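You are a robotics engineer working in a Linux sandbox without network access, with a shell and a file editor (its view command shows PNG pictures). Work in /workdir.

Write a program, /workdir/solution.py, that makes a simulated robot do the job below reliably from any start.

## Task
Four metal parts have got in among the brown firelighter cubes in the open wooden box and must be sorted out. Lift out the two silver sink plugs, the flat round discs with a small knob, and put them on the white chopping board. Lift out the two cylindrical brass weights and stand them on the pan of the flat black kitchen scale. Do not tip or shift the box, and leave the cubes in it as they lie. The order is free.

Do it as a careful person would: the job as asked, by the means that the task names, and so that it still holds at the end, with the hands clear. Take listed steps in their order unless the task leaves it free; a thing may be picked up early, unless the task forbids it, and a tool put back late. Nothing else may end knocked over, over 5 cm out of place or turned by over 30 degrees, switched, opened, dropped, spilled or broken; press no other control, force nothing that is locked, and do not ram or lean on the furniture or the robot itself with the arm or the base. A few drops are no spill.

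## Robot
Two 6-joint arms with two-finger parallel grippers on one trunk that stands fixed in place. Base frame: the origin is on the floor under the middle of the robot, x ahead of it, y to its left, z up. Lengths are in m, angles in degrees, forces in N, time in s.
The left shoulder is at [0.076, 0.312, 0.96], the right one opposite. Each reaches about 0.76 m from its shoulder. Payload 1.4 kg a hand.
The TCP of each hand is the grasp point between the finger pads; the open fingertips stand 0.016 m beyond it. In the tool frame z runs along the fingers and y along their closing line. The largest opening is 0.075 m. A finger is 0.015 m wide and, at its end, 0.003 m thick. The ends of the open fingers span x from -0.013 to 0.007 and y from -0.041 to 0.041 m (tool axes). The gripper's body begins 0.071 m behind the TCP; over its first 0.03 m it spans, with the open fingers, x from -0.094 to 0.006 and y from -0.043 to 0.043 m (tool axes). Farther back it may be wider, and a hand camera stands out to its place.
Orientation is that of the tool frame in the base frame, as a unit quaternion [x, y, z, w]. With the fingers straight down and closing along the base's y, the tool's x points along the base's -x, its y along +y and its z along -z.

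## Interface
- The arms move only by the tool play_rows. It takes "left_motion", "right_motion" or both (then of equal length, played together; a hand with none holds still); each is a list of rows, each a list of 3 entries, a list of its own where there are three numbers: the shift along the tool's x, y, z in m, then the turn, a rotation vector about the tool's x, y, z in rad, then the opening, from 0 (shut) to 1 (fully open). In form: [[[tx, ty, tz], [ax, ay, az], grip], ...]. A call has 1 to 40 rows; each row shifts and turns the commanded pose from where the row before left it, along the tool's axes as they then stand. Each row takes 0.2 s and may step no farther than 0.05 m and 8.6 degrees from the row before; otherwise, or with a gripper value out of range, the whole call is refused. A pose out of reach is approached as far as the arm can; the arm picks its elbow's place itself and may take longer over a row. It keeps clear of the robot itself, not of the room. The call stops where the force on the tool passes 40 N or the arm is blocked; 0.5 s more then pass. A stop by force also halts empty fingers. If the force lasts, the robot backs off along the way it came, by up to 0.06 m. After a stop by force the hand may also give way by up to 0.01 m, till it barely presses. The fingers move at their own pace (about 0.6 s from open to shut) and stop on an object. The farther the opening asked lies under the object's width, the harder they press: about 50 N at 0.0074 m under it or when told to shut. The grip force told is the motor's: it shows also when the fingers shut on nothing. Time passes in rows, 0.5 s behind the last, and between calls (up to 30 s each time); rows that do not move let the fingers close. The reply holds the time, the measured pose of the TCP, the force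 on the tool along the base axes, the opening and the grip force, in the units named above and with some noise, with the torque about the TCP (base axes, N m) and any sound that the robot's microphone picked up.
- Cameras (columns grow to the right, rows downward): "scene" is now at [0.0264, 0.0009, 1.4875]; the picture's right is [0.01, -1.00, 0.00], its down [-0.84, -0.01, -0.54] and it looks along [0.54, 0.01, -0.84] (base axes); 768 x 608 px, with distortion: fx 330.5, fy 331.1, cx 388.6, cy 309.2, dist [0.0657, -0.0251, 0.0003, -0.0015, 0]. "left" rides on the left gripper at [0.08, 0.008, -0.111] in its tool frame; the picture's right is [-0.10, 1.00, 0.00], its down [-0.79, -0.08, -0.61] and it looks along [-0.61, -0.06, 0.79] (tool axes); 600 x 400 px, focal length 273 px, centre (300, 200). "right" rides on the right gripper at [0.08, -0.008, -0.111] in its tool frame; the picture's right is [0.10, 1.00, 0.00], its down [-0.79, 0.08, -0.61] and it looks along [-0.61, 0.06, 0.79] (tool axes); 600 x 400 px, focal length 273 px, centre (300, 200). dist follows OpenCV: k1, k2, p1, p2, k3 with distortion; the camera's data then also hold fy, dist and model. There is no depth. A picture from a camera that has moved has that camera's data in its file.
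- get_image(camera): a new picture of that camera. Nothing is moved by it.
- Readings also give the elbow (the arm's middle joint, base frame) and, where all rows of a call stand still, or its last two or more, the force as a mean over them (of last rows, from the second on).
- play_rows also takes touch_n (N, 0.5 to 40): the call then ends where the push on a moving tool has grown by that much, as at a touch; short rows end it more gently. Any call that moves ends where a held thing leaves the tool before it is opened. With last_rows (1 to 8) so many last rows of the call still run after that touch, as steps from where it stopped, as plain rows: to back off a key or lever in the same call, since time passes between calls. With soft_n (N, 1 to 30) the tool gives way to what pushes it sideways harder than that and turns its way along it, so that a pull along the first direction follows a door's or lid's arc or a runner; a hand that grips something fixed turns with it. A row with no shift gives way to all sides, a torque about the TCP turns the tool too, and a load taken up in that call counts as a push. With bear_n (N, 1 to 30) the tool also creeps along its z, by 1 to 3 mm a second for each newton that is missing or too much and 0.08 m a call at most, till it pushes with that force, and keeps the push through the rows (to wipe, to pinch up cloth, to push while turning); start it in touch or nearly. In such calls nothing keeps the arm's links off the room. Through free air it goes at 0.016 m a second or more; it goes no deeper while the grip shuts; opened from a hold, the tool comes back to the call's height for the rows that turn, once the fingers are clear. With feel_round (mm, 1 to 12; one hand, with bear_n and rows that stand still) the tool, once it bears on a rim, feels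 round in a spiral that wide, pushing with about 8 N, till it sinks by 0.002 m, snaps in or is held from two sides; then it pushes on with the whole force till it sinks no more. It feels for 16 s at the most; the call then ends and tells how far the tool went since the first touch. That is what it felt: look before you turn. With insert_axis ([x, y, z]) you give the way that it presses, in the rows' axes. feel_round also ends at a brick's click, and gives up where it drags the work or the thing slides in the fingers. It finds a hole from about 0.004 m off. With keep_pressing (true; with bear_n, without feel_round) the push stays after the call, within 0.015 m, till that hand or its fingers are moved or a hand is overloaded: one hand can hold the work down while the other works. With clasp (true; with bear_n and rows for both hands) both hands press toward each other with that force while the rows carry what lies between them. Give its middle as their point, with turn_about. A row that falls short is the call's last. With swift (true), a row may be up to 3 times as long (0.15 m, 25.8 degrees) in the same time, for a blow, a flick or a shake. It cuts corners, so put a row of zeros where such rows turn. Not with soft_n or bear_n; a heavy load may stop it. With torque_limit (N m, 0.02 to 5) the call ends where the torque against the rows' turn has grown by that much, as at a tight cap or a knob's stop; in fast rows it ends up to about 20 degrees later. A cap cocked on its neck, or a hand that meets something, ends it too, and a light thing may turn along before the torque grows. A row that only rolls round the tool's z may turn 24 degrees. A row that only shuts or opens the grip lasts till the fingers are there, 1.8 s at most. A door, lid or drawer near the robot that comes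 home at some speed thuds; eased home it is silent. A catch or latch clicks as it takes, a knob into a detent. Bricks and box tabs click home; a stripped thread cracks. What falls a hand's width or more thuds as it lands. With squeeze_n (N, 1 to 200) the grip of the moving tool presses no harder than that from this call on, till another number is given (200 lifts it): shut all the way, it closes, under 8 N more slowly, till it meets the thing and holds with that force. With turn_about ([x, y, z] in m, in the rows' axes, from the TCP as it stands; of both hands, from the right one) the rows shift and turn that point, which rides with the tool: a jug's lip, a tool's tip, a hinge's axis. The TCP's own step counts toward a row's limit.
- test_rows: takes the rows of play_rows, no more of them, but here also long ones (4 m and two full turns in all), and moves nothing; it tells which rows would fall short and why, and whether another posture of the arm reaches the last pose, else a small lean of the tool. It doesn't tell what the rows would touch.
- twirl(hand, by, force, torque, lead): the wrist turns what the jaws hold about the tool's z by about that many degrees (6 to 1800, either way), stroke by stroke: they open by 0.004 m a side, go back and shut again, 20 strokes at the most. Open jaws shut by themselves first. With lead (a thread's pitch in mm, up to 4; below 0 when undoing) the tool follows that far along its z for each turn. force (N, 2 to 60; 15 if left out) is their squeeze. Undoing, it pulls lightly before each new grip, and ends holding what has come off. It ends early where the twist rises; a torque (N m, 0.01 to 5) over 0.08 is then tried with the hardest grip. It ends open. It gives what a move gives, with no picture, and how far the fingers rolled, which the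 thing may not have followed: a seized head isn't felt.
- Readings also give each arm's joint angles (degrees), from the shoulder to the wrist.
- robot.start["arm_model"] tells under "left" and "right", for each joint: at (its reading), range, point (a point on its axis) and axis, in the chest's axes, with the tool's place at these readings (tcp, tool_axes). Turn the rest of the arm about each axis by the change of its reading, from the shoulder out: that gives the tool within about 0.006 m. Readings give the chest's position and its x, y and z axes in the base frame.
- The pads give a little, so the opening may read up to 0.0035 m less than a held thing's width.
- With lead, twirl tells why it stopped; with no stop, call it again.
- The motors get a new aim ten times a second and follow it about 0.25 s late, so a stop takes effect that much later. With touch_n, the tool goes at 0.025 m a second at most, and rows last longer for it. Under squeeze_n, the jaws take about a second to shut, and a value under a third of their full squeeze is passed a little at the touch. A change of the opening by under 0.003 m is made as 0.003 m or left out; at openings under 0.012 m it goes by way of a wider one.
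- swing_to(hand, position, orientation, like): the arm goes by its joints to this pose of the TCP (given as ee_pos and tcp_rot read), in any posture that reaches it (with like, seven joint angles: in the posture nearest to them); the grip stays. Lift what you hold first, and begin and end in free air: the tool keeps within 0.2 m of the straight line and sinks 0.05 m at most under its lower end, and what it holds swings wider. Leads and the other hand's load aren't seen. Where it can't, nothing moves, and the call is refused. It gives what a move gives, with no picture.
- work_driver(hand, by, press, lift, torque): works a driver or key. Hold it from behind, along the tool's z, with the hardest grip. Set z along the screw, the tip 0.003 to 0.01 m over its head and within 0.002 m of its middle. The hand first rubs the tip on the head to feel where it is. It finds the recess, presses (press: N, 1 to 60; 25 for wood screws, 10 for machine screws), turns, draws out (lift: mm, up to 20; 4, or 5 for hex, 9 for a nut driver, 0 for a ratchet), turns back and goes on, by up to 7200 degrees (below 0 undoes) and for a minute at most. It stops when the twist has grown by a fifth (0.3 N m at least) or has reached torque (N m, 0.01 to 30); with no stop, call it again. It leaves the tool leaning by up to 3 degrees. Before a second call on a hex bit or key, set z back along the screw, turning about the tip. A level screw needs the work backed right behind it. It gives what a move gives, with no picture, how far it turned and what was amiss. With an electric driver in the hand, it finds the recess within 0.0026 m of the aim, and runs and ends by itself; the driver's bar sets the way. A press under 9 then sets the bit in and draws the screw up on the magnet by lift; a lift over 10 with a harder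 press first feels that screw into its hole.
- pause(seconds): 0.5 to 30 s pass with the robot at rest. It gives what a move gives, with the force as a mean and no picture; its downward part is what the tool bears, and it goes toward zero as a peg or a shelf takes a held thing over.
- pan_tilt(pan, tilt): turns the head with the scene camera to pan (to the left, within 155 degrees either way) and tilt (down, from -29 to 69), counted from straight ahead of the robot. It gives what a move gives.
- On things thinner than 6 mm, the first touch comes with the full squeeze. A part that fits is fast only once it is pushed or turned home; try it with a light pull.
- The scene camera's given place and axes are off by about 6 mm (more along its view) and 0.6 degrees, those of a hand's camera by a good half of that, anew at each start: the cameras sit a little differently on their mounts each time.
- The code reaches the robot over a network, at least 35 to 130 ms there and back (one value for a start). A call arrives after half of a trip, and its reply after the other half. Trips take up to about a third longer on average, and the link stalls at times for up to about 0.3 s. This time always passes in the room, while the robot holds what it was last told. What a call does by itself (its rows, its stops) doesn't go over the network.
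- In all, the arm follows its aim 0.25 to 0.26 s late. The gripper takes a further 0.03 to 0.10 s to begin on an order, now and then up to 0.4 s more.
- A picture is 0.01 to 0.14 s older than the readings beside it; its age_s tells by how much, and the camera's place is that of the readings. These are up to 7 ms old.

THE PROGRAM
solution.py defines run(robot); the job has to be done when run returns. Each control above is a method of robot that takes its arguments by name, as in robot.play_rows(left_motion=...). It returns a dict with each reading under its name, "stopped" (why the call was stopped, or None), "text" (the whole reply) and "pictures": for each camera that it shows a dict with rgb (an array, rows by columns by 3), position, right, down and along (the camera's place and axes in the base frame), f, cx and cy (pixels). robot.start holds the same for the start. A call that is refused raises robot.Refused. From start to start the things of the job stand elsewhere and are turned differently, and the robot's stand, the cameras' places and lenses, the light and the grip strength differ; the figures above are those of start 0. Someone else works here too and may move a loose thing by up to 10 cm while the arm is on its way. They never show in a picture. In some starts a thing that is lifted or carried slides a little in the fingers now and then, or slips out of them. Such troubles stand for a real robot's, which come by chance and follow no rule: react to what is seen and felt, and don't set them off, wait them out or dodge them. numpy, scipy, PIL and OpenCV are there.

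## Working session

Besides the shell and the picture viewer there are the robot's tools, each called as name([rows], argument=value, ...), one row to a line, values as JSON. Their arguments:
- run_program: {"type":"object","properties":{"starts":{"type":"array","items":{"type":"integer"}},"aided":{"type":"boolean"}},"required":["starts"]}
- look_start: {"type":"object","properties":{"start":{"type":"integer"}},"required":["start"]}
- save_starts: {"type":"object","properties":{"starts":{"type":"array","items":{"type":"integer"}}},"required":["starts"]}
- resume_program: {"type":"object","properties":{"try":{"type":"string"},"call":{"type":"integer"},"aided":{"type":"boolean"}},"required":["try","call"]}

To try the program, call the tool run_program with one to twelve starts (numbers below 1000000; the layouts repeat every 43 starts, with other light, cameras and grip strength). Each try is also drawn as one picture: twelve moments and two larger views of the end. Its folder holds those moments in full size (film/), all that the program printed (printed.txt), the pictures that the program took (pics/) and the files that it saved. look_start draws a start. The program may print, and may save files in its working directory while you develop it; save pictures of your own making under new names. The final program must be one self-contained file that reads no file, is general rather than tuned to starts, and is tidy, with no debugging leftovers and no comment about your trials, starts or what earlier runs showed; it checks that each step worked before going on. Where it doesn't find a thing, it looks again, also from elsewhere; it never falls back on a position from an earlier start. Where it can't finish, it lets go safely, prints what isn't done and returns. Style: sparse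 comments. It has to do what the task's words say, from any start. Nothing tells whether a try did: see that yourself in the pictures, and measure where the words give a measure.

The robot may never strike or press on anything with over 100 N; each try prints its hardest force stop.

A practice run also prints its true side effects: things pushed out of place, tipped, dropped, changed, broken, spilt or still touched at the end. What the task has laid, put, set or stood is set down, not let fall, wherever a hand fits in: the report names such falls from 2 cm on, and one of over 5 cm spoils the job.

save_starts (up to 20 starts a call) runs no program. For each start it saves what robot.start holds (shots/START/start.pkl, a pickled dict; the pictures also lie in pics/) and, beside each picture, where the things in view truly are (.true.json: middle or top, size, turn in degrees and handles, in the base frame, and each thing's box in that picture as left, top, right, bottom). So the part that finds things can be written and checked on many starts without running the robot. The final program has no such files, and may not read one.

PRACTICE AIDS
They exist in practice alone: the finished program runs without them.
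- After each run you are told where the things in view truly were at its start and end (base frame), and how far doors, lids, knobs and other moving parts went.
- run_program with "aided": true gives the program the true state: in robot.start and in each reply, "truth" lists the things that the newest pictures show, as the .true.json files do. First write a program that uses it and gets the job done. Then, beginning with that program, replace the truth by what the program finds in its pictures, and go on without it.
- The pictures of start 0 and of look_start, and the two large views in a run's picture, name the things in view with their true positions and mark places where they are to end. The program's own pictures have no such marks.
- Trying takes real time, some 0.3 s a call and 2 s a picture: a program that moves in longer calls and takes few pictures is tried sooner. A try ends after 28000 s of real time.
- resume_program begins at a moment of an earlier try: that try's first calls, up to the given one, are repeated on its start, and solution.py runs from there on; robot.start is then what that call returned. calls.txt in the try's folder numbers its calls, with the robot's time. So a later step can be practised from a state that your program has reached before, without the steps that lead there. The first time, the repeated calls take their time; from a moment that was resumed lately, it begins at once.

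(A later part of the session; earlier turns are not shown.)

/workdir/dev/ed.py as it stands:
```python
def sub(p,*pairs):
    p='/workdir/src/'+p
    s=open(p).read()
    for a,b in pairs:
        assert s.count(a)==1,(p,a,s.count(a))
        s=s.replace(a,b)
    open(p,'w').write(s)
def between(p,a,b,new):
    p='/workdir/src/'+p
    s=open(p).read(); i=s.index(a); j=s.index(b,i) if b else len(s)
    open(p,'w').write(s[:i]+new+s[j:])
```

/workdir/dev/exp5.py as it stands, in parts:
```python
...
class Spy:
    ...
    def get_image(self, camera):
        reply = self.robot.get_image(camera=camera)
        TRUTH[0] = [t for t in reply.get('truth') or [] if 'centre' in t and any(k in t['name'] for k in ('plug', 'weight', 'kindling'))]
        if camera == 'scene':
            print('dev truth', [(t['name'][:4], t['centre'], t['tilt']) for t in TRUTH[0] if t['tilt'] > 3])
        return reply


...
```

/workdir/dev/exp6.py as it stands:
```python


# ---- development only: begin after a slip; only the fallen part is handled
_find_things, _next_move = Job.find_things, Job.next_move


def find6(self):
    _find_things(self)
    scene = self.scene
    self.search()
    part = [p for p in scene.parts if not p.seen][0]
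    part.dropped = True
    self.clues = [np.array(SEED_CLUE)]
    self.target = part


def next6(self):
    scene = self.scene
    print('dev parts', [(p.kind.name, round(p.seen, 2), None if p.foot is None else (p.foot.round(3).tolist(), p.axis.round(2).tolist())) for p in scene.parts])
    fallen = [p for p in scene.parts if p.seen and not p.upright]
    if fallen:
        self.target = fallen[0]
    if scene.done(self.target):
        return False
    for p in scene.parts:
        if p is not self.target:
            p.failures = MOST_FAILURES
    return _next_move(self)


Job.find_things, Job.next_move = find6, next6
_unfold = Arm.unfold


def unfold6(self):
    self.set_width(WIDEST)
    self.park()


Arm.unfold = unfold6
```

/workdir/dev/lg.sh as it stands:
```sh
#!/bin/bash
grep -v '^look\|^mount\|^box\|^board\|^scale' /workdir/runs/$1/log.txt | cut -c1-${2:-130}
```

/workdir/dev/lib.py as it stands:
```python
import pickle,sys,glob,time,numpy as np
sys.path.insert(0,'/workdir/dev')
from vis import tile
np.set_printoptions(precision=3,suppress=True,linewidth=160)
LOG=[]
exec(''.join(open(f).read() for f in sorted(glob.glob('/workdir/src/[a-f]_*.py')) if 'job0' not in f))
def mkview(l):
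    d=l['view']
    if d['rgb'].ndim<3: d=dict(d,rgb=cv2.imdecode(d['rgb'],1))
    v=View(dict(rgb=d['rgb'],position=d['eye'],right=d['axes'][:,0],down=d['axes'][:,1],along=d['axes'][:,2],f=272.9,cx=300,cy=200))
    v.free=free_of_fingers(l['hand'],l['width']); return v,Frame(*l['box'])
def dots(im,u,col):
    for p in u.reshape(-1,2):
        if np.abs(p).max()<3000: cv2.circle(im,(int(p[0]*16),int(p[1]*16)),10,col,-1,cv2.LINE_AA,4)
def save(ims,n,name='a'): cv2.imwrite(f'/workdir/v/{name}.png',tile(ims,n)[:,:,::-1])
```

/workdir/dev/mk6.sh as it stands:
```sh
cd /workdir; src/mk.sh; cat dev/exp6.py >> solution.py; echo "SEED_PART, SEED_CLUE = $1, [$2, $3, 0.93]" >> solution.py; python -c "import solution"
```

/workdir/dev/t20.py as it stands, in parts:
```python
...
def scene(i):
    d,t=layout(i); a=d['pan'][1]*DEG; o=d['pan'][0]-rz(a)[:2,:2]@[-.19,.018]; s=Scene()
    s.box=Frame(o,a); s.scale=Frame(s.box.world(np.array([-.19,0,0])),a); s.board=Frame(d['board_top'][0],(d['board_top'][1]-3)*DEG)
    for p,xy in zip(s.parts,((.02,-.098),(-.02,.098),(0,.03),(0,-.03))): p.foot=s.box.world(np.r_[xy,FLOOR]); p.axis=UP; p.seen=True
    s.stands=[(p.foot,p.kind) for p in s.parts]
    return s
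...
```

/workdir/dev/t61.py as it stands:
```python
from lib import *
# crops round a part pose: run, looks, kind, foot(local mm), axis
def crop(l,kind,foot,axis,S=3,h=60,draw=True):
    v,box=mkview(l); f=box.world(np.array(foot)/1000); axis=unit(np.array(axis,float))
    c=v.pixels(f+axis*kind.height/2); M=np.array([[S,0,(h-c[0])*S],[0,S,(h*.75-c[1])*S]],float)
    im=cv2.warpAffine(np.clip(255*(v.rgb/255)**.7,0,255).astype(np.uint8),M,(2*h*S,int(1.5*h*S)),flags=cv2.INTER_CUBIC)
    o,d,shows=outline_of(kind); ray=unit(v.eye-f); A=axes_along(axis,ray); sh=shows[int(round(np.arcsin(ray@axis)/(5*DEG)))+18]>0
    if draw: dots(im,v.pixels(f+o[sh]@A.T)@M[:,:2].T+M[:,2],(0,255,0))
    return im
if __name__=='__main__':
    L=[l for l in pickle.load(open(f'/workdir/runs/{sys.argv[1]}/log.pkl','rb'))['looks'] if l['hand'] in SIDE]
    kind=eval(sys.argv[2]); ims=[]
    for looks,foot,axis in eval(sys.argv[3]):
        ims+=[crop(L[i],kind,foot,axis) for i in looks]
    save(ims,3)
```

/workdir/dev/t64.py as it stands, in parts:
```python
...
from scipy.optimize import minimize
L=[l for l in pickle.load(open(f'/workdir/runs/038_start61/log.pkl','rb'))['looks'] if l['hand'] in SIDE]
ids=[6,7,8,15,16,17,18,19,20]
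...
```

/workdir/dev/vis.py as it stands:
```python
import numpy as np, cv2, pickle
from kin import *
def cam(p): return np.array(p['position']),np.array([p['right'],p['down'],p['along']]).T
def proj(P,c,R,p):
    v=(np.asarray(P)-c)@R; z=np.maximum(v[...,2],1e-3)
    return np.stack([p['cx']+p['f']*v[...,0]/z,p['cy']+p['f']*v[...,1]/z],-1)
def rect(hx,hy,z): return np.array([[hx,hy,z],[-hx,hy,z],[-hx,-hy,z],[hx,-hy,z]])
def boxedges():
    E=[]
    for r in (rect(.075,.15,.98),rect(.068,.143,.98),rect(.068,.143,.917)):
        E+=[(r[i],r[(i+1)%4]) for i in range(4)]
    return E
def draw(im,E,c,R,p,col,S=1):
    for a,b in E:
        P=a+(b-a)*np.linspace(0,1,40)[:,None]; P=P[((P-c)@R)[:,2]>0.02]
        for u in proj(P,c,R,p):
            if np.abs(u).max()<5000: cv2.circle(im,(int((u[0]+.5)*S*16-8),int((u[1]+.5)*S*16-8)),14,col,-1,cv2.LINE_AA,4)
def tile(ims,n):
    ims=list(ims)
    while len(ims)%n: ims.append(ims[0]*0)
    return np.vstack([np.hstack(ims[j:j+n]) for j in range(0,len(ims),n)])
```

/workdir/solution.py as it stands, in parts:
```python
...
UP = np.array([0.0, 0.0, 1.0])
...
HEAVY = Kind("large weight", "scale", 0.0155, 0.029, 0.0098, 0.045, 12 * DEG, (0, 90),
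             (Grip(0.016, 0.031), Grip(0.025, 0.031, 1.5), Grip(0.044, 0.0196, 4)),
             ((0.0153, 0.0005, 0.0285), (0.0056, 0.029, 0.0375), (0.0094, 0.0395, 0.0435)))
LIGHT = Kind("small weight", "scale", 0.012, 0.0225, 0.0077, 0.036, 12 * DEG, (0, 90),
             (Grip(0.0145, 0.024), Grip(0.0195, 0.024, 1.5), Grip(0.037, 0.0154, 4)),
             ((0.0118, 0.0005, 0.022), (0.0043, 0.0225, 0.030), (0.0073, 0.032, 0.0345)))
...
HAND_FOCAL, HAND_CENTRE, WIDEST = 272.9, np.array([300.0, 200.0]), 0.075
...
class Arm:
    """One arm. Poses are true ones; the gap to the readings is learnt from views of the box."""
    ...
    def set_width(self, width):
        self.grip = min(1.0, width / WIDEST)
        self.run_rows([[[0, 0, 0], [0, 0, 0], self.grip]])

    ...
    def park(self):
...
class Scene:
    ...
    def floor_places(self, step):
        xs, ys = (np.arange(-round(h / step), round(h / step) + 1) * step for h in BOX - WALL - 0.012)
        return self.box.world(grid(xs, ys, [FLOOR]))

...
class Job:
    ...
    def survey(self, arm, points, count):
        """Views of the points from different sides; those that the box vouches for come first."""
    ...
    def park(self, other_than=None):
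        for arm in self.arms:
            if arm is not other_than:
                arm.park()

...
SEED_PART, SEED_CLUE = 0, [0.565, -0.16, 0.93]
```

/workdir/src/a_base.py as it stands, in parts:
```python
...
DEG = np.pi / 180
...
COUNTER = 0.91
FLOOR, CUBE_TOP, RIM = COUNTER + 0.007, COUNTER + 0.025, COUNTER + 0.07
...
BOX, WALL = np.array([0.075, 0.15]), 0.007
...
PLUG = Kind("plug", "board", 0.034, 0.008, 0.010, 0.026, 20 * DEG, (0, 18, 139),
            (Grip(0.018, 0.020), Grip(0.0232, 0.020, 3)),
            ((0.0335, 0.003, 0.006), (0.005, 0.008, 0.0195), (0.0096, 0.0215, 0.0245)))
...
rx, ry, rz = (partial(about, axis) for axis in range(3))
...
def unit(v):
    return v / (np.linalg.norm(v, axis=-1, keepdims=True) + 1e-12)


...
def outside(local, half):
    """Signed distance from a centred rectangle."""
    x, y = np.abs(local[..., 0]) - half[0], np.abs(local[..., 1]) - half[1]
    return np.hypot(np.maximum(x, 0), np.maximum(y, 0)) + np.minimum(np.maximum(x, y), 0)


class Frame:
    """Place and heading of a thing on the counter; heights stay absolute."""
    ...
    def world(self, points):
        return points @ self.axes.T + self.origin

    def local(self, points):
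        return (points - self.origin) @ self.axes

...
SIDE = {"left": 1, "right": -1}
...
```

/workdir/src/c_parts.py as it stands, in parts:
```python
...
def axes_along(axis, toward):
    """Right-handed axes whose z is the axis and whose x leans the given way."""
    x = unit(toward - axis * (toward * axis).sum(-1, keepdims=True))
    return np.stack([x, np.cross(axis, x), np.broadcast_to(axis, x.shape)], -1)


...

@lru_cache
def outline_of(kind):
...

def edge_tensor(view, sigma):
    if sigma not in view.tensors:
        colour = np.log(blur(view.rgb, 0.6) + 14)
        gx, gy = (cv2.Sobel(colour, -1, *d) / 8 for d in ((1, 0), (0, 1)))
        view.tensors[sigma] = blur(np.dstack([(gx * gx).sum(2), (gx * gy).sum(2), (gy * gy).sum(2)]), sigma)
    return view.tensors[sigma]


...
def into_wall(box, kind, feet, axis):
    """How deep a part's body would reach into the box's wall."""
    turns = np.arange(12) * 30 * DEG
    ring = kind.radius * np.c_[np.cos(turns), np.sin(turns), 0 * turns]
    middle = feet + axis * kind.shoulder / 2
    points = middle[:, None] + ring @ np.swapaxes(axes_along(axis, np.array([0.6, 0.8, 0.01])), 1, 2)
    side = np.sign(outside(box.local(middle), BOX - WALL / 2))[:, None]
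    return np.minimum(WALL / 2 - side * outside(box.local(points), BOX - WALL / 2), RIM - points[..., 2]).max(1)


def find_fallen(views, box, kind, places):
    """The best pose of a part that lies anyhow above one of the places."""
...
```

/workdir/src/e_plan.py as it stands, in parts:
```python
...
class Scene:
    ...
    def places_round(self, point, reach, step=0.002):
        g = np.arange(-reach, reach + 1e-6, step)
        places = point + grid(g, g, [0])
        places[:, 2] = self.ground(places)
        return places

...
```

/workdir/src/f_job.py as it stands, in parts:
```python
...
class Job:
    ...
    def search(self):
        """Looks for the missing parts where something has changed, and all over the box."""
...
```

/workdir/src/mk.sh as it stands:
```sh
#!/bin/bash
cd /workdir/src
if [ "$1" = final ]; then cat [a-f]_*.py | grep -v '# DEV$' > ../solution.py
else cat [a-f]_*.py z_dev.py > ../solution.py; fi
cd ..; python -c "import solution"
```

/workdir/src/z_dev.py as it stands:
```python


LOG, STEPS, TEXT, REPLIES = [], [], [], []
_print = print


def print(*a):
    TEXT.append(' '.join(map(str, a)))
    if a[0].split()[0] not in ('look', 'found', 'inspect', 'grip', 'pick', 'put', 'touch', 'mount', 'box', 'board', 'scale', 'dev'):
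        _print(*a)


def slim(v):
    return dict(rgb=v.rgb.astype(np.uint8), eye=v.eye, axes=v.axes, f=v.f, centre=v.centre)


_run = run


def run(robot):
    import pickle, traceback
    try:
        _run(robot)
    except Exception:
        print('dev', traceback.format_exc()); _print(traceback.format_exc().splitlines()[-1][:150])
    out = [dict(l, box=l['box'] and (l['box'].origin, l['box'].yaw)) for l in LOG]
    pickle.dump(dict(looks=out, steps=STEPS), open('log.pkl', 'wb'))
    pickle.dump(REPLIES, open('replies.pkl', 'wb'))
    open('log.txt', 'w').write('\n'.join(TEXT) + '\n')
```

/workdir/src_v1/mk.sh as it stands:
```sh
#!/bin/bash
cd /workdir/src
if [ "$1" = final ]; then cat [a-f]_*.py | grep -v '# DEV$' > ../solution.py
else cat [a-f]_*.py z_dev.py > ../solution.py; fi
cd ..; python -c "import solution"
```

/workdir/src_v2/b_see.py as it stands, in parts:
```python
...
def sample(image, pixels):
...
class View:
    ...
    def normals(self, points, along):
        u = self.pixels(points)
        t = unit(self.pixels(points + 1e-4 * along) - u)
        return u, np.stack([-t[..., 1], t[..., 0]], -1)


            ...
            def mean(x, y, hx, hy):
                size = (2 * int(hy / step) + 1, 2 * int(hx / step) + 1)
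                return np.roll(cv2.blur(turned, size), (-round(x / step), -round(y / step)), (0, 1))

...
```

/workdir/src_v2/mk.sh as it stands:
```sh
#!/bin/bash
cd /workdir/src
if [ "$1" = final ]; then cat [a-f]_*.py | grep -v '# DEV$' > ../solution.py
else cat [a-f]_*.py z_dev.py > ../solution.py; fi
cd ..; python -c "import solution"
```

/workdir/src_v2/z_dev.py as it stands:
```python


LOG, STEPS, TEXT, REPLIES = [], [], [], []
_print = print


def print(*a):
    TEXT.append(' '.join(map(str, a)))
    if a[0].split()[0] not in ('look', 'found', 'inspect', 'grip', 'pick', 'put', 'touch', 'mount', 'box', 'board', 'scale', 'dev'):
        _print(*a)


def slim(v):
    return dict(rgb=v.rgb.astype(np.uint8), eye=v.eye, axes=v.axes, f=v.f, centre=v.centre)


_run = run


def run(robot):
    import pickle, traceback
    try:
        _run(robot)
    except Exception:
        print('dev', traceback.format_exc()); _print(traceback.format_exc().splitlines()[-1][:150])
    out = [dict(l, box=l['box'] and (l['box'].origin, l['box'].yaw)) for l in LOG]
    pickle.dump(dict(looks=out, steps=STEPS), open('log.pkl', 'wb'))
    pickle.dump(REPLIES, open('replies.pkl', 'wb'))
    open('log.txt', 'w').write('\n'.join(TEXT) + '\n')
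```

View /workdir/v/a.png

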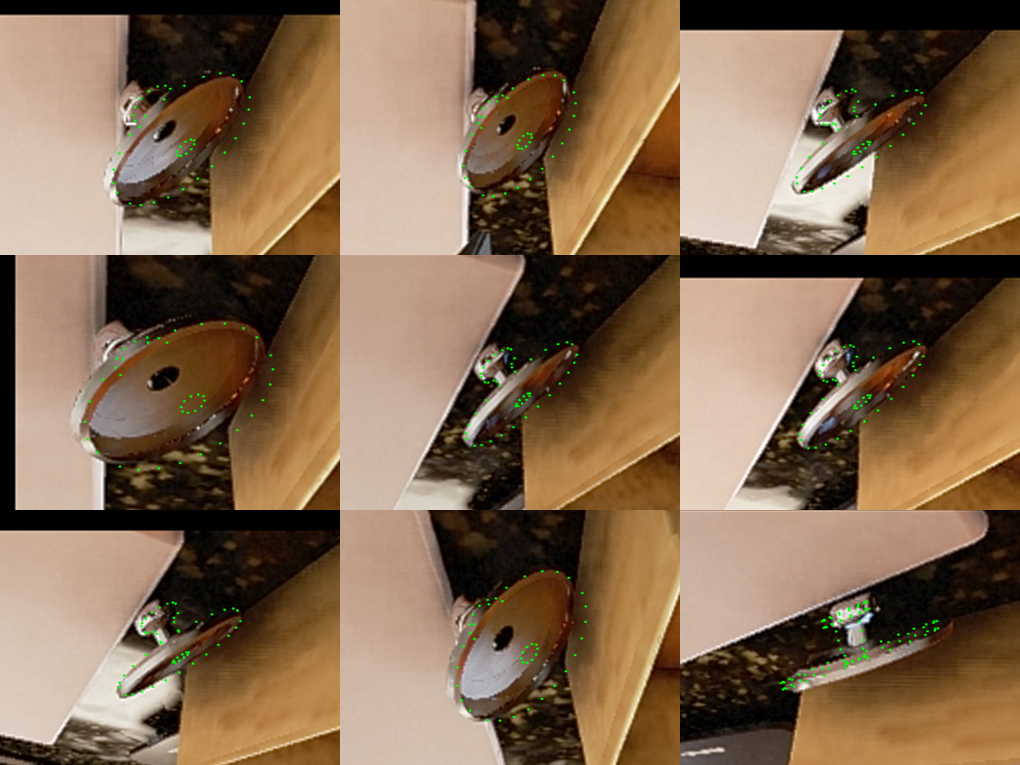

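```bash
cd /workdir/dev; cat > t65.py <<'E'
from lib import *
import lib
from t61 import crop
L=[l for l in pickle.load(open(f'/workdir/runs/038_start61/log.pkl','rb'))['looks'] if l['hand'] in SIDE]
ids=[6,7,8,15,16,17,18,19,20]
vb=[mkview(L[i]) for i in ids]; box=vb[0][1]; views=[v for v,_ in vb]
def ring_score(views,f,a,r,z,sg,n=40):
    # f,a,r,z arrays
    t=np.arange(n)*2*np.pi/n; tot=0
    A=np.swapaxes(axes_along(a,np.array([.6,.8,.01])),1,2)
    o=np.stack([r[:,None]*np.cos(t),r[:,None]*np.sin(t),z[:,None]+0*t],-1); d=np.stack([-np.sin(t),np.cos(t),0*t],-1)
    p=f[:,None]+o@A; d=d@A
    for v in views:
        u,nn=v.normals(p,d); xx,xy,yy=np.moveaxis(sample(edge_tensor(v,sg),u),-1,0)
        ac=np.maximum(xx*nn[...,0]**2+2*xy*nn[...,0]*nn[...,1]+yy*nn[...,1]**2,0); al=np.sqrt(np.maximum(xx+yy-ac,0)); ac=np.sqrt(ac)
        tot=tot+((ac-al)/(ac+al+.03)).mean(1)
    return tot/len(views)
W=[views[i] for i in (0,1,3,7,2,4,5,6)]
rng=np.random.default_rng(0)
P=np.r_[box.world(np.array([31,-173,936.7])/1000),0.05,-0.62,-0.77,0.033,0.0045,0.005][None]
for sp,sg in ((1,2.5),(1,1.6),(.7,1.6),(.5,1.6),(.5,.7),(.3,.7),(.3,.7),(.2,.7),(.1,.7),(.1,.7)):
    P=np.vstack([P,P[rng.integers(len(P),size=3000)]+rng.normal(0,sp,(3000,9))*[.003,.003,.003,.1,.1,.1,.001,.0007,.002]]); P[:,3:6]=unit(P[:,3:6])
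    s1=ring_score(W,P[:,:3],P[:,3:6],P[:,6],0*P[:,6],sg); s2=ring_score(W[:4],P[:,:3],P[:,3:6],P[:,7],P[:,8],sg)
    v=s1+.4*s2; k=np.argsort(-v)[:30]; P=P[k]
    print(s1[k[0]].round(2),s2[k[0]].round(2),(box.local(P[0,:3])*1000).round(1),P[0,3:6].round(2),(P[0,6:]*1000).round(1))
f,a=P[0,:3],P[0,3:6]
for z in np.arange(-2,12)/1000:
    print(round(z*1000),' '.join('%5.2f'%x for x in ring_score(views,np.tile(f,(12,1)),np.tile(a,(12,1)),np.arange(25,37)/1000,np.full(12,z),.7)))
for z in np.arange(16,32)/1000:
    print(round(z*1000),' '.join('%5.2f'%x for x in ring_score([views[i] for i in (2,4,5,6,8)],np.tile(f,(8,1)),np.tile(a,(8,1)),np.arange(5,13)/1000,np.full(8,z),.7)))
save([crop(L[i],PLUG,box.local(f)*1000,a,S=2,h=85) for i in ids],3)
E
python t65.py
```

```text
0.36 0.2 [  29.1 -176.   935.1] [ 0.01 -0.66 -0.75] [32.6  4.2  4.6]
0.4 0.32 [  30.1 -174.4  935.1] [ 0.05 -0.67 -0.74] [32.4  5.7  6.8]
0.41 0.31 [  27.8 -174.3  936.1] [ 0.06 -0.65 -0.75] [32.2  5.3  6.8]
0.45 0.27 [  31.6 -176.5  931.1] [-0.04 -0.69 -0.72] [30.1  5.2  2.8]
0.47 0.48 [  27.5 -175.2  937.2] [ 0.08 -0.64 -0.76] [31.7  5.2  7.1]
0.48 0.48 [  26.5 -174.9  937.4] [ 0.08 -0.65 -0.76] [32.3  4.9  6.9]
0.48 0.47 [  28.1 -174.6  937.2] [ 0.08 -0.65 -0.75] [32.5  5.9  7.4]
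0.48 0.48 [  27.4 -174.7  937.3] [ 0.08 -0.65 -0.75] [31.8  5.1  7.2]
0.49 0.48 [  27.5 -174.9  937.2] [ 0.07 -0.65 -0.76] [32.1  4.9  7.2]
0.48 0.49 [  27.4 -174.9  937.1] [ 0.07 -0.65 -0.75] [32.1  4.8  6.9]
-2  0.19  0.19  0.19  0.19  0.20  0.23  0.27  0.30  0.31  0.30  0.28  0.26
-1  0.20  0.21  0.22  0.25  0.29  0.34  0.39  0.42  0.42  0.39  0.35  0.31
0  0.24  0.26  0.30  0.34  0.38  0.42  0.46  0.48  0.47  0.42  0.37  0.31
1  0.30  0.32  0.35  0.37  0.39  0.42  0.44  0.44  0.41  0.36  0.32  0.29
2  0.34  0.35  0.35  0.36  0.37  0.37  0.37  0.34  0.31  0.29  0.28  0.27
3  0.35  0.35  0.34  0.32  0.31  0.31  0.29  0.28  0.27  0.26  0.26  0.24
4  0.36  0.35  0.33  0.31  0.29  0.27  0.27  0.27  0.25  0.24  0.21  0.19
5  0.35  0.34  0.32  0.31  0.28  0.26  0.24  0.23  0.22  0.20  0.18  0.16
6  0.29  0.30  0.31  0.29  0.27  0.25  0.23  0.21  0.17  0.15  0.14  0.12
7  0.22  0.24  0.26  0.26  0.24  0.22  0.20  0.18  0.14  0.11  0.10  0.10
8  0.17  0.17  0.18  0.19  0.18  0.17  0.16  0.15  0.13  0.11  0.10  0.10
9  0.13  0.12  0.12  0.12  0.12  0.12  0.13  0.12  0.12  0.12  0.12  0.12
10  0.10  0.08  0.08  0.08  0.08  0.09  0.09  0.10  0.10  0.11  0.12  0.13
11  0.06  0.05  0.04  0.05  0.06  0.07  0.07  0.07  0.08  0.10  0.12  0.14
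16  0.00 -0.03 -0.06 -0.07 -0.08 -0.06 -0.04 -0.03
17  0.06  0.05  0.04  0.04  0.05  0.06  0.06  0.05
18  0.12  0.14  0.14  0.14  0.13  0.13  0.12  0.11
19  0.15  0.15  0.14  0.13  0.12  0.12  0.11  0.09
20  0.15  0.13  0.10  0.07  0.06  0.06  0.05  0.03
21  0.07  0.09  0.08  0.05  0.03  0.03  0.01 -0.01
22 -0.05 -0.02 -0.01 -0.02 -0.00  0.00 -0.02 -0.03
23 -0.12 -0.07 -0.04 -0.04 -0.02 -0.00 -0.00 -0.00
24 -0.05 -0.01  0.01  0.03  0.04  0.05  0.03  0.03
25  0.08  0.08  0.08  0.07  0.08  0.08  0.07  0.07
26  0.18  0.14  0.12  0.12  0.13  0.14  0.13  0.13
27  0.23  0.20  0.19  0.19  0.19  0.19  0.18  0.18
28  0.27  0.25  0.24  0.24  0.23  0.23  0.23  0.23
29  0.30  0.28  0.27  0.27  0.26  0.25  0.25  0.25
30  0.32  0.30  0.29  0.29  0.28  0.27  0.26  0.24
31  0.30  0.30  0.29  0.28  0.26  0.24  0.23  0.22
```

View /workdir/v/a.png

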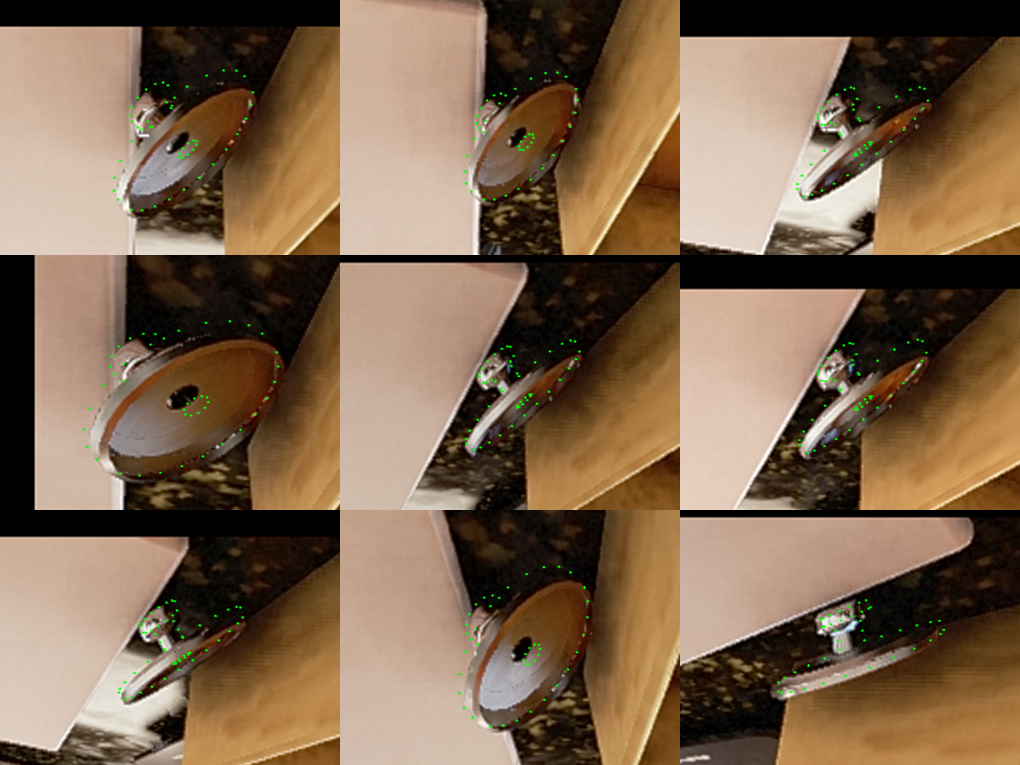

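```bash
cd /workdir; python - <<'E'
import sys; sys.path.insert(0,'dev')
from ed import *
between('c_parts.py','@lru_cache','def edge_tensor','''def circle(radius, z, count):
    """Points round the z axis, each with its direction."""
    a = (np.arange(count) + 0.5) * 2 * np.pi / count
    return np.c_[radius * np.cos(a), radius * np.sin(a), z + 0 * a, -np.sin(a), np.cos(a), 0 * a]


@lru_cache
def outline_of(kind):
    """A part's edge points and their directions, x toward the eye, and which show from each elevation."""
    rows, rays = [], ry(np.arange(90, -91, -5) * DEG)[:, :, 0]
    for i, (radius, low, high) in enumerate(kind.profile):
        for z, s in () if i == 1 else ((low, -1), (high, 1)):
            ring = circle(radius, z, 10 + int(420 * radius))
            rows.append(np.c_[ring, s * (ring[:, 0] > 0) * (high - low < 0.01)])  # a thin part's faint edge
        rows += [[0, s * radius, z, 0, 0, 1, 0] for z in np.arange(low + 0.002, high - 0.001, 0.004) for s in (-1, 1)]
    rows, faint = np.split(np.vstack(rows), [6], 1)
    points = rows[:, None, :3] + rays[:, None, None] * np.arange(0.001, 0.08, 0.0005)[:, None]
    r, z = np.hypot(points[..., 0], points[..., 1]) + 2e-4, points[..., 2]
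    hidden = np.any([(r < radius) & (z > low + 2e-4) & (z < high - 2e-4) for radius, low, high in kind.profile], (0, 3))
    shows = ~hidden & (faint.T * rays[:, 2:] <= 0)
    if kind is PLUG:  # from below it shows a hollow with a hole in it
        hollow, below = np.vstack([circle(0.032, 0.0, 30), circle(0.0049, 0.007, 10)]), rays[:, 2:] < -0.05
        shows = np.c_[shows & ~(below & (rows[:, 2] < kind.shoulder)), below.repeat(len(hollow), 1)]
        rows = np.vstack([rows, hollow])
    return rows[:, :3], rows[:, 3:], shows / shows.sum(1, keepdims=True)


''')
sub('c_parts.py',("""    turns = np.arange(12) * 30 * DEG
    ring = kind.radius * np.c_[np.cos(turns), np.sin(turns), 0 * turns]
    middle = feet + axis * kind.shoulder / 2
""","""    ring, middle = circle(kind.radius, 0.0, 12)[:, :3], feet + axis * kind.shoulder / 2
"""))
E
cd dev; (timeout 550 python fb.py 2>&1 | grep -v "^found\|^box\|^board\|^scale" | tail -45 | grep "plug\|fallen\|empty\| 3 0 ")
cat > t63.py <<'E'
from lib import *
class S0(Scene):
    def __init__(s,box,z): s.box=box; s.z=z
    def ground(s,p): return np.where(outside(s.box.local(p),BOX)<0,FLOOR,s.z)
for run,sets in (('038_start61',([6,7,8],[15,16,17],[18,19,20])),('037_start61',([0,1,2],))):
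  L=[l for l in pickle.load(open(f'/workdir/runs/{run}/log.pkl','rb'))['looks'] if l['hand'] in SIDE]
  for ids in sets:
    vb=[mkview(L[i]) for i in ids]; box=vb[0][1]
    pl=S0(box,COUNTER).places_round(np.array([0.565,-0.16,0.93]),0.04)
    v,f,a=find_fallen([v for v,_ in vb],box,PLUG,pl); print(round(v,2),(box.local(f)*1000).round(1),a.round(2))
E
python t63.py
```

```text
   start13 plug 2 123 135 v0.33 [-5.  8.  3.]
   start13 plug 2 138 139 v0.08 [-7. 14. -0.]
   start15 plug 6 98 97 v0.29 [ 1.  1. -1.]
   start15 plug 6 97 99 v0.27 [2. 0. 0.]
   start16 plug 2 139 139 v0.16 [-1.  1. -0.]
   start17 plug 6 20 20 v0.26 [ 1. -1. -1.]
   start20 plug 4 139 139 v0.18 [-3.  0.  1.]
   start21 plug 6 139 139 v0.23 [-1.  0.  0.]
   start23 plug 4 12 1 v0.11 [-2.  2. -1.]
   start73 plug 3 22 24 v0.39 [-1. -1.  0.]
   start73 plug 3 22 22 v0.25 [1. 2. 0.]
   start73 plug 3 22 22 v0.17 [-1. -1.  1.]
   start73 plug 3 22 19 v0.40 [ 1. -2. -1.]
   start73 plug 6 22 21 v0.32 [-0. -1. -1.]
   start61 plug 3 139 139 v0.23 [ 0.  1. -0.]
   start61 plug 3 139 140 v0.12 [ 1.  2. -1.]
fallen                       n24 err med 1.9 >4: 3 >8: 3 | tilt med 1 >10: 2 >40: 0 | v 0.13/0.22/0.40
upright plugs                n15 err med 2.2 >4: 6 >8: 4 | tilt med 4 >10: 6 >40: 1 | v 0.12/0.19/0.34
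   start58 large 3 0 95 v0.09 [31. 12. -6.]
   start61 plug 3 0 141 v0.11 [-28.  -3.   3.]
   start61 plug 3 0 16 v0.04 [-22.  -5.   6.]
   start64 small 3 0 89 v0.07 [-0. -0. -6.]
   start70 large 3 0 90 v0.07 [22.  2. -7.]
empty                        n5 err med 22.8 >4: 5 >8: 4 | tilt med 90 >10: 5 >40: 4 | v 0.05/0.07/0.11
0.15 [  27.8 -174.9  936.5] [ 0.09 -0.65 -0.75]
0.15 [  28.4 -175.   936.3] [ 0.11 -0.64 -0.76]
0.15 [  29.4 -174.5  936.1] [ 0.1  -0.63 -0.77]
0.12 [  22.8 -175.8  937.8] [ 0.1  -0.65 -0.76]
```

```bash
cd /workdir; sh dev/mk6.sh 0 0.565 -0.16
```

```text
(no output)
```

resume_program(try="033_start61", call=56)

```text
start 61: the program ran to its end; ended at 310 s after 122 calls; force stops 0; side effects: none; picture: runs/039_start61/film.png
truly, at the start (base frame, m): plug middle [0.52, 0.118, 0.93], turned 90.0 degrees; chopping board top [0.706, -0.286, 0.919], turned -81.0 degrees; plug middle [0.56, -0.078, 0.93], turned 90.0 degrees; two hundred gram weight middle [0.54, -0.01, 0.94], turned 90.0 degrees; kitchen scale pan top [0.73, 0.002, 0.928], turned 180.0 degrees; hundred gram weight middle [0.54, 0.05, 0.935], turned 90.0 degrees; firelighter cube middle [0.585, 0.12, 0.926], turned 90.0 degrees; kindling box middle [0.54, 0.02, 0.945], turned -180.0 degrees; firelighter cube middle [0.585, 0.05, 0.926], turned 90.0 degrees; island chest top drawer middle [0.66, -0.166, 0.785], slid to 0.0 (shut 0.0, open 0.44); chopping board middle [0.706, -0.286, 0.914], turned -84.0 degrees; kitchen scale tare button middle [0.675, 0.106, 0.929], slid to -0.0 (shut 0.0, open 0.002); island chest second drawer middle [0.66, -0.166, 0.655], slid to 0.0 (shut 0.0, open 0.44)
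truly, at the end (base frame, m): plug middle [0.52, 0.118, 0.93], turned 90.0 degrees; chopping board top [0.706, -0.286, 0.919], turned -81.0 degrees; plug middle [0.604, -0.291, 0.932], turned -109.0 degrees; two hundred gram weight middle [0.54, -0.01, 0.94], turned 90.0 degrees; kitchen scale pan top [0.73, 0.002, 0.928], turned 180.0 degrees; hundred gram weight middle [0.54, 0.05, 0.935], turned 90.0 degrees
truly, parts that move: island chest top drawer slides from 0 (shut) to 440 (open) mm: 0 at the start, 0 to 0 on the way, 0 at the end; kitchen scale tare button slides from 0 (shut) to 2 (open) mm: -0 at the start, -0 to -0 on the way, -0 at the end; island chest second drawer slides from 0 (shut) to 440 (open) mm: 0 at the start, 0 to 0 on the way, 0 at the end
Not done: a plug is not on the board.
Not done: a large weight is not on the scale.
Not done: a small weight is not on the scale.
```

```bash
cd /workdir; bash dev/lg.sh 039_start61 160 | grep -v "^dev park" | tail -16
```

```text
found fallen 0.15 [  28.7 -174.7  936.5] [ 0.09 -0.65 -0.75]
found plug 6 0.04 [-44.5   7.5 917. ]
found fallen 0.08 [ -4.6  25.6 943. ] [-0.19 -0.61 -0.77]
dev parts [('plug', np.float64(0.15), ([0.527, 0.123, 0.917], [0.0, 0.0, 1.0])), ('plug', np.float64(0.15), ([0.575, -0.15, 0.937], [0.09, -0.65, -0.75])), ('la
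found plug 3 0.04 [   8.  -199.7  919. ]
found fallen 0.15 [  27.9 -174.6  937.1] [ 0.12 -0.65 -0.75]
pick plug right (0.004, -90) 90 9.8 12 [-0.3  0.2  0.6]
grip [ 0.3 -0.7 -0.4] 0.0059 [-1.   1.9 -0.5]
put right 68 13.5 12 [ 0.605 -0.288  0.919  0.     0.     1.   ]
touch [ 3.7  0.2 -4.2] 9.1
dev changes [[47.0, -300.0], [25.0, -184.0]]
found plug 1 0.2 [  61.5 -310.7  919. ]
dev parts [('plug', np.float64(0.15), ([0.527, 0.123, 0.917], [0.0, 0.0, 1.0])), ('plug', np.float64(0.2), ([0.607, -0.286, 0.919], [0.0, 0.0, 1.0])), ('large w
Not done: a plug is not on the board.
Not done: a large weight is not on the scale.
Not done: a small weight is not on the scale.
```

View /workdir/runs/039_start61/film.png

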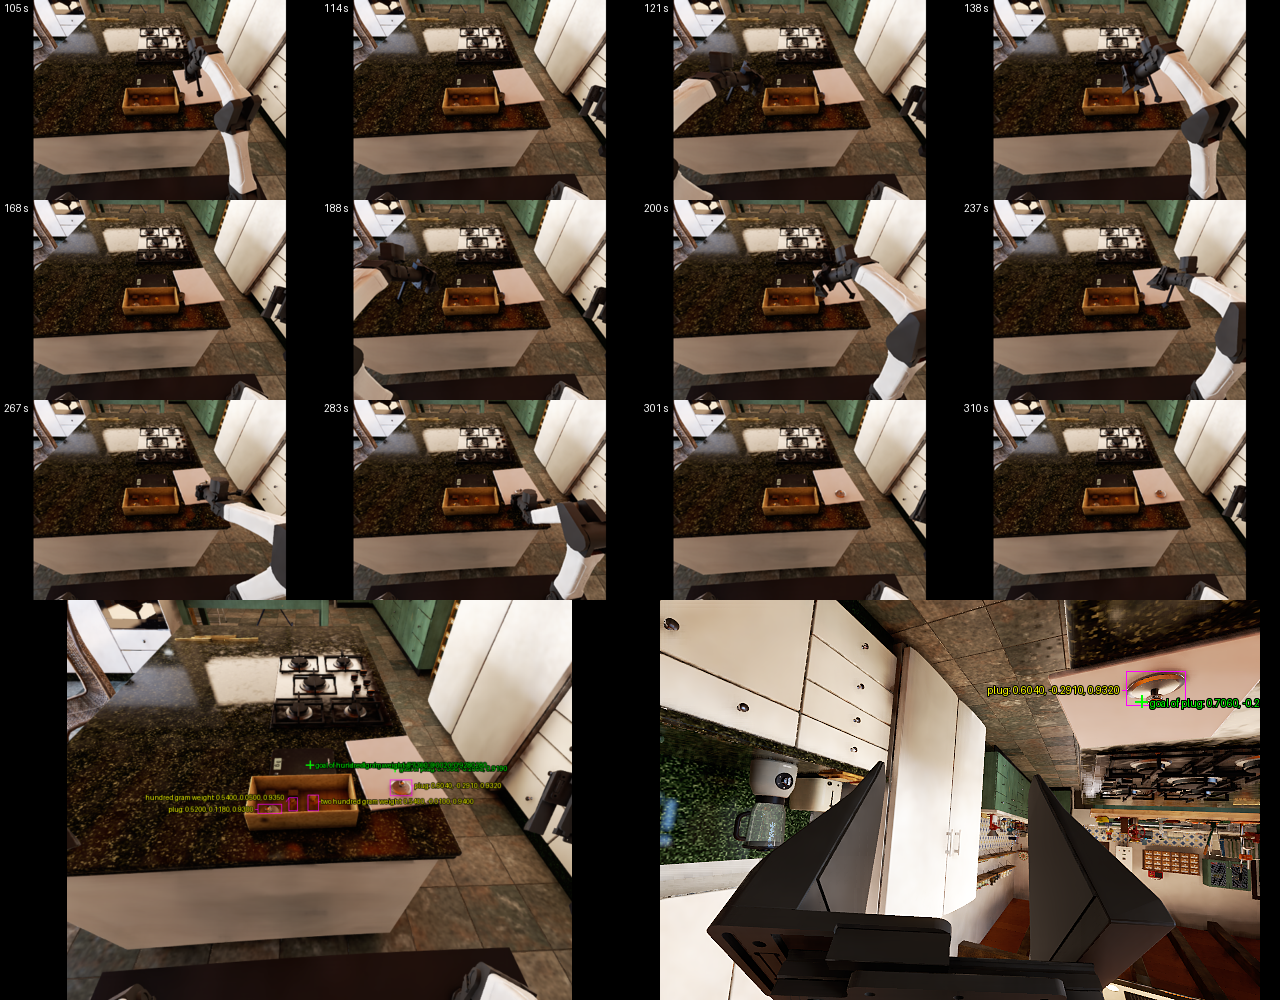

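```bash
cd /workdir; python - <<'E'
s=open('dev/exp6.py').read()
s=s.replace("""    self.search()
    part = [p for p in scene.parts if not p.seen][0]
    part.dropped = True
    self.clues = [np.array(SEED_CLUE)]
""","""    if SEED_PART >= 0:
        part = scene.parts[SEED_PART]
        part.dropped = True
        self.search()
    else:
        self.search()
        part = [p for p in scene.parts if not p.seen][0]
        part.dropped = True
        self.clues = [np.array(SEED_CLUE)]
""")
open('dev/exp6.py','w').write(s)
E
sh dev/mk6.sh 0 0 0; bash dev/lg.sh 034_start73 | grep -v "^dev park" | grep -n "left the\|^pick"
```

```text
7:pick small weight left (0.0145, 0.024, 0) 40 10.4 11 [ 0. -1.  0.]
15:pick large weight left (0.016, 0.031, 0) 42 9.9 11 [ 1.5 -1.   0. ]
22:pick plug right (0.018, 0.02, 0) 40 11.4 11 [ 0.  -0.5  0. ]
29:pick plug left (0.018, 0.02, 0) 30 10.1 11 [0.5 0.5 0. ]
32:The plug has to be tried again: the left arm stopped: stopped in row 5 (left hand): the held thing left the tool; the commanded po
47:pick plug right (0.018, 0.02, 0) 49 8.8 11 [-1.   3.4  2.2]
```

resume_program(try="034_start73", call=257)

```text
start 73: the program ran to its end; ended at 602 s after 130 calls; force stops 0; side effects: none; picture: runs/040_start73/film.png
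truly, at the start (base frame, m): plug middle [0.47, 0.239, 0.93], turned 90.0 degrees; chopping board top [0.632, -0.251, 0.919], turned 27.0 degrees; plug middle [0.51, 0.043, 0.93], turned 90.0 degrees; two hundred gram weight middle [0.49, 0.111, 0.94], turned 90.0 degrees; kitchen scale pan top [0.68, 0.123, 0.928], turned -180.0 degrees; hundred gram weight middle [0.49, 0.171, 0.935], turned 90.0 degrees; firelighter cube middle [0.535, 0.241, 0.926], turned 90.0 degrees; kindling box middle [0.49, 0.141, 0.945], turned -180.0 degrees; firelighter cube middle [0.535, 0.171, 0.926], turned 90.0 degrees; kitchen scale tare button middle [0.625, 0.227, 0.929], slid to -0.0 (shut 0.0, open 0.002); kitchen scale middle [0.68, 0.141, 0.919], turned -180.0 degrees
truly, at the end (base frame, m): plug middle [0.614, -0.19, 0.932], turned 48.0 degrees; chopping board top [0.632, -0.251, 0.919], turned 27.0 degrees; plug middle [0.584, -0.262, 0.932], turned 113.0 degrees; two hundred gram weight middle [0.652, 0.092, 0.951], turned 78.0 degrees; kitchen scale pan top [0.68, 0.123, 0.928], turned -180.0 degrees; hundred gram weight middle [0.656, 0.151, 0.946], turned 85.0 degrees; firelighter cube middle [0.54, 0.249, 0.926], turned 86.0 degrees; kindling box middle [0.49, 0.141, 0.945], turned 180.0 degrees; firelighter cube middle [0.445, 0.111, 0.926], turned 90.0 degrees; firelighter cube middle [0.543, 0.145, 0.926], turned 91.0 degrees; kitchen scale tare button middle [0.625, 0.227, 0.929], slid to -0.0 (shut 0.0, open 0.002); chopping board middle [0.632, -0.251, 0.914], turned 24.0 degrees
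truly, parts that move: kitchen scale tare button slides from 0 (shut) to 2 (open) mm: -0 at the start, -0 to -0 on the way, -0 at the end; island chest top drawer slides from 0 (shut) to 440 (open) mm: 0 at the start, 0 to 0 on the way, 0 at the end; island chest second drawer slides from 0 (shut) to 440 (open) mm: 0 at the start, 0 to 0 on the way, 0 at the end; island chest third drawer slides from 0 (shut) to 440 (open) mm: 0 at the start, 0 to 0 on the way, 0 at the end
Not done: a plug is not on the board.
Not done: a large weight is not on the scale.
Not done: a small weight is not on the scale.
```

```bash
cd /workdir; bash dev/lg.sh 040_start73 160 | grep -v "^dev park" | tail -26
```

```text
found fallen 0.12 [ 40.8 112.9 946.9] [ 0.58 -0.41 -0.7 ]
dev parts [('plug', np.float64(0.28), ([0.518, 0.188, 0.927], [-0.27, 0.24, 0.93])), ('plug', 0.0, None), ('large weight', 0.0, None), ('small weight', 0.0, Non
found plug 3 0.04 [ 46.6  37.7 917. ]
found fallen 0.21 [ 33.3  37.3 928.1] [-0.25  0.18  0.95]
pick plug right (0.018, 0) 52 9.0 11 [-1.   0.4  0.8]
grip [0.6 0.5 0.8] 0.0197 [2.3 0.4 1.4]
put right 52 14.7 11 [ 0.599 -0.185  0.919  0.     0.     1.   ]
touch [4.7 1.4 7.7] 25.7
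dev changes [[106.0, -327.0], [76.0, 45.0], [47.0, 16.0], [47.0, 51.0], [-4.0, 18.0]]
found plug 1 0.14 [ 120.3 -333.1  919. ]
found plug 3 0.04 [ 54.9  11.2 917. ]
found fallen 0.1 [ 64.9  33.4 959.1] [-1.    0.05  0.02]
found large weight 3 0.11 [ 51.4  16.2 917. ]
found fallen 0.13 [ 53.   24.5 932.3] [ 0.04 -1.    0.03]
found small weight 3 0.1 [ 85.4   6.2 910. ]
found fallen 0.14 [ 33.2  26.7 930.1] [ 0.98  0.19 -0.06]
found plug 6 0.05 [  7.5 -34.  917. ]
found fallen 0.07 [ 38.3 111.4 923.6] [-0.18  0.22  0.96]
found large weight 6 0.05 [ 48.  106.5 917. ]
found fallen 0.13 [ 48.4  95.7 933.4] [ 0.02  1.   -0.04]
found small weight 6 0.04 [ 45.5 110.  917. ]
found fallen 0.11 [ 48.6 100.2 930.4] [ 0.08  0.99 -0.08]
dev parts [('plug', np.float64(0.14), ([0.604, -0.181, 0.919], [0.0, 0.0, 1.0])), ('plug', 0.0, None), ('large weight', np.float64(0.11), ([0.535, 0.168, 0.917]
Not done: a plug is not on the board.
Not done: a large weight is not on the scale.
Not done: a small weight is not on the scale.
```

```bash
cd /workdir/dev; python - <<'E'
import pickle,numpy as np
from lib import *
C=pickle.load(open('fallen.pkl','rb'))
for c in C: 
    b=Frame(*c['looks'][0]['box']); print(c['tag'],c['kind'],c['tilt'],np.round(c['centre'],3),(b.local(np.array(c['centre']))*1000).round()[:2])
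E
cd ..; for d in runs/021_*; do echo $d $(wc -l < $d/calls.txt) $(tail -1 $d/calls.txt); done; cat dev/t62.py | head -40
```

```text
start13 large weight 90 [ 0.664 -0.013  0.925] [ 181. -204.]
start13 plug 123 [ 0.515 -0.088  0.935] [  32. -279.]
start13 plug 138 [ 0.483 -0.169  0.936] [   1. -361.]
start14 small weight 90 [0.461 0.133 0.929] [34. 57.]
start15 plug 98 [0.543 0.103 0.95 ] [ 64. -28.]
start15 plug 97 [0.542 0.094 0.949] [ 63. -37.]
start15 small weight 90 [ 0.699 -0.062  0.922] [ 221. -192.]
start16 small weight 90 [0.647 0.077 0.94 ] [231. -61.]
start16 plug 139 [ 0.43  -0.11   0.927] [  12. -246.]
start17 plug 20 [0.487 0.213 0.941] [-5. 82.]
start17 small weight 90 [0.536 0.113 0.929] [ 44. -18.]
start20 large weight 90 [0.536 0.125 0.932] [ 46. -63.]
start20 plug 139 [0.68  0.003 0.927] [ 191. -183.]
start21 plug 139 [0.505 0.059 0.934] [ 39. -74.]
start21 small weight 90 [0.656 0.149 0.94 ] [190.  16.]
start23 small weight 90 [0.545 0.172 0.929] [ 10. -38.]
start23 plug 12 [0.707 0.04  0.93 ] [ 171. -171.]
start73 plug 22 [0.521 0.182 0.941] [37. 30.]
start73 plug 22 [0.521 0.182 0.941] [37. 30.]
start73 plug 22 [0.521 0.182 0.941] [37. 30.]
start73 plug 22 [0.521 0.182 0.941] [37. 30.]
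start73 plug 22 [0.521 0.182 0.941] [37. 30.]
start61 plug 139 [ 0.57  -0.164  0.927] [  25. -189.]
start61 plug 139 [ 0.57  -0.164  0.927] [  25. -189.]
runs/021_start13 249 249 330.1 s play_rows
runs/021_start14 249 249 328.4 s play_rows
runs/021_start15 249 249 330.2 s play_rows
runs/021_start16 244 244 318.3 s play_rows
runs/021_start17 254 254 322.3 s play_rows
runs/021_start20 240 240 320.6 s play_rows
runs/021_start21 213 213 283.1 s get_image
runs/021_start23 240 240 316.7 s play_rows
from t20 import *
# plans for fallen parts
for i in map(int,sys.argv[1:]):
  for name,k,where,tilt in (('plug board',1,'board',139),('plug box',1,(0,.03),139),('light box',3,(0,0),90),('heavy box',2,(0.02,0.05),90)):
    s=scene(i); p=s.parts[k]
    for o in s.parts: o.seen=o is p
    line=f'{i} {name:10s}'; t0=time.time()
    for az in range(0,360,45):
        a=(rz(az*DEG)@ry(tilt*DEG))[:,2]
        c=s.box.world(np.r_[where,FLOOR]) if where!='board' else np.r_[s.board.origin[:2]*.7+s.box.origin[:2]*.3-[.03,0],BOARD_TOP]
        p.axis=a; p.foot=c-a*[1,1,0]*p.kind.height/2+depth_of(p.kind,a)*UP
        cost,w,spot=s.plan(arms,p)
        line+=' |   ---    ' if w is None else f' |{w.arm.hand[0]}{cost:4.1f} {w.angle/DEG:3.0f}{" " if spot is None else "s" if spot[5]>.5 else "L"}'
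    print(line,round(time.time()-t0),flush=True)
```

```bash
cd /workdir; cat > dev/exp7.py <<'E'


# ---- development only: begin with parts lying about; their rough places are seeded from the truth
_find_things7, _next_move7 = Job.find_things, Job.next_move


def truth7(robot):
    return [t for t in robot.get_image(camera='scene').get('truth') or [] if 'centre' in t and ('plug' in t['name'] or 'weight' in t['name'])]


def find7(self):
    _find_things7(self)
    scene = self.scene
    points = scene.floor_places(0.04)
    for arm in self.arms:
        self.survey(arm, points, 2)
    self.park()
    free = list(scene.parts)
    for t in truth7(self.robot):
        kind = PLUG if 'plug' in t['name'] else HEAVY if 'two' in t['name'] else LIGHT
        part = [p for p in free if p.kind is kind][0]
        free.remove(part)
        c = np.array(t['centre'])
        part.foot, part.axis, part.dropped, part.laid = np.r_[c[:2], scene.ground(c)], UP, t['tilt'] > 3, t['tilt'] < 3
    for p in free:
        p.dropped = True


def next7(self):
    print('dev truth', [(t['name'][:4], t['centre'], t['tilt']) for t in truth7(self.robot)])
    print('dev parts', [(p.kind.name[:5], round(float(p.seen), 2), None if p.foot is None else (p.middle.round(3).tolist(), p.axis.round(2).tolist())) for p in self.scene.parts])
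    return _next_move7(self)


def unfold7(self):
    self.set_width(WIDEST)
    self.park()


Job.find_things, Job.next_move, Arm.unfold = find7, next7, unfold7
E
src/mk.sh; cat dev/exp7.py >> solution.py; python -c "import solution"
```

```text
(no output)
```

resume_program(try="021_start16", call=244, aided=true)

```text
start 16: the program ran to its end; ended at 961 s after 372 calls; force stops 0; side effects: none; picture: runs/041_start16/film.png
truly, at the start (base frame, m): plug middle [0.397, 0.228, 0.93], turned 90.0 degrees; chopping board top [0.505, -0.245, 0.919], turned 99.0 degrees; plug middle [0.437, 0.032, 0.93], turned 90.0 degrees; two hundred gram weight middle [0.417, 0.1, 0.94], turned 90.0 degrees; kitchen scale pan top [0.607, 0.112, 0.928], turned -180.0 degrees; hundred gram weight middle [0.417, 0.16, 0.935], turned 90.0 degrees; firelighter cube middle [0.462, 0.23, 0.926], turned 90.0 degrees; kindling box middle [0.417, 0.13, 0.945], turned -180.0 degrees; firelighter cube middle [0.462, 0.16, 0.926], turned 90.0 degrees; firelighter cube middle [0.372, 0.1, 0.926], turned 90.0 degrees; kitchen scale tare button middle [0.552, 0.216, 0.929], slid to -0.0 (shut 0.0, open 0.002); kitchen scale middle [0.607, 0.13, 0.919], turned -180.0 degrees; chopping board middle [0.505, -0.245, 0.914], turned 96.0 degrees
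truly, at the end (base frame, m): plug middle [0.512, -0.296, 0.932], turned 158.0 degrees; chopping board top [0.505, -0.245, 0.919], turned 99.0 degrees; plug middle [0.597, -0.182, 0.932], turned 30.0 degrees; two hundred gram weight middle [0.581, 0.124, 0.951], turned 82.0 degrees; kitchen scale pan top [0.607, 0.112, 0.928], turned 180.0 degrees; hundred gram weight middle [0.64, 0.139, 0.946], turned -31.0 degrees; firelighter cube middle [0.462, 0.231, 0.926], turned 90.0 degrees; chopping board middle [0.505, -0.245, 0.914], turned 96.0 degrees; firelighter cube middle [0.462, 0.161, 0.926], turned 90.0 degrees; kindling box middle [0.417, 0.131, 0.945], turned 180.0 degrees; firelighter cube middle [0.372, 0.101, 0.926], turned 90.0 degrees; kitchen scale tare button middle [0.552, 0.216, 0.929], slid to -0.0 (shut 0.0, open 0.002)
truly, parts that move: kitchen scale tare button slides from 0 (shut) to 2 (open) mm: -0 at the start, -0 to -0 on the way, -0 at the end; island chest top drawer slides from 0 (shut) to 440 (open) mm: 0 at the start, 0 to 0 on the way, 0 at the end; island chest second drawer slides from 0 (shut) to 440 (open) mm: 0 at the start, 0 to 0 on the way, 0 at the end
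The plug has to be tried again: it is no longer where it was.
The small weight has to be tried again: it is no longer where it was.
```

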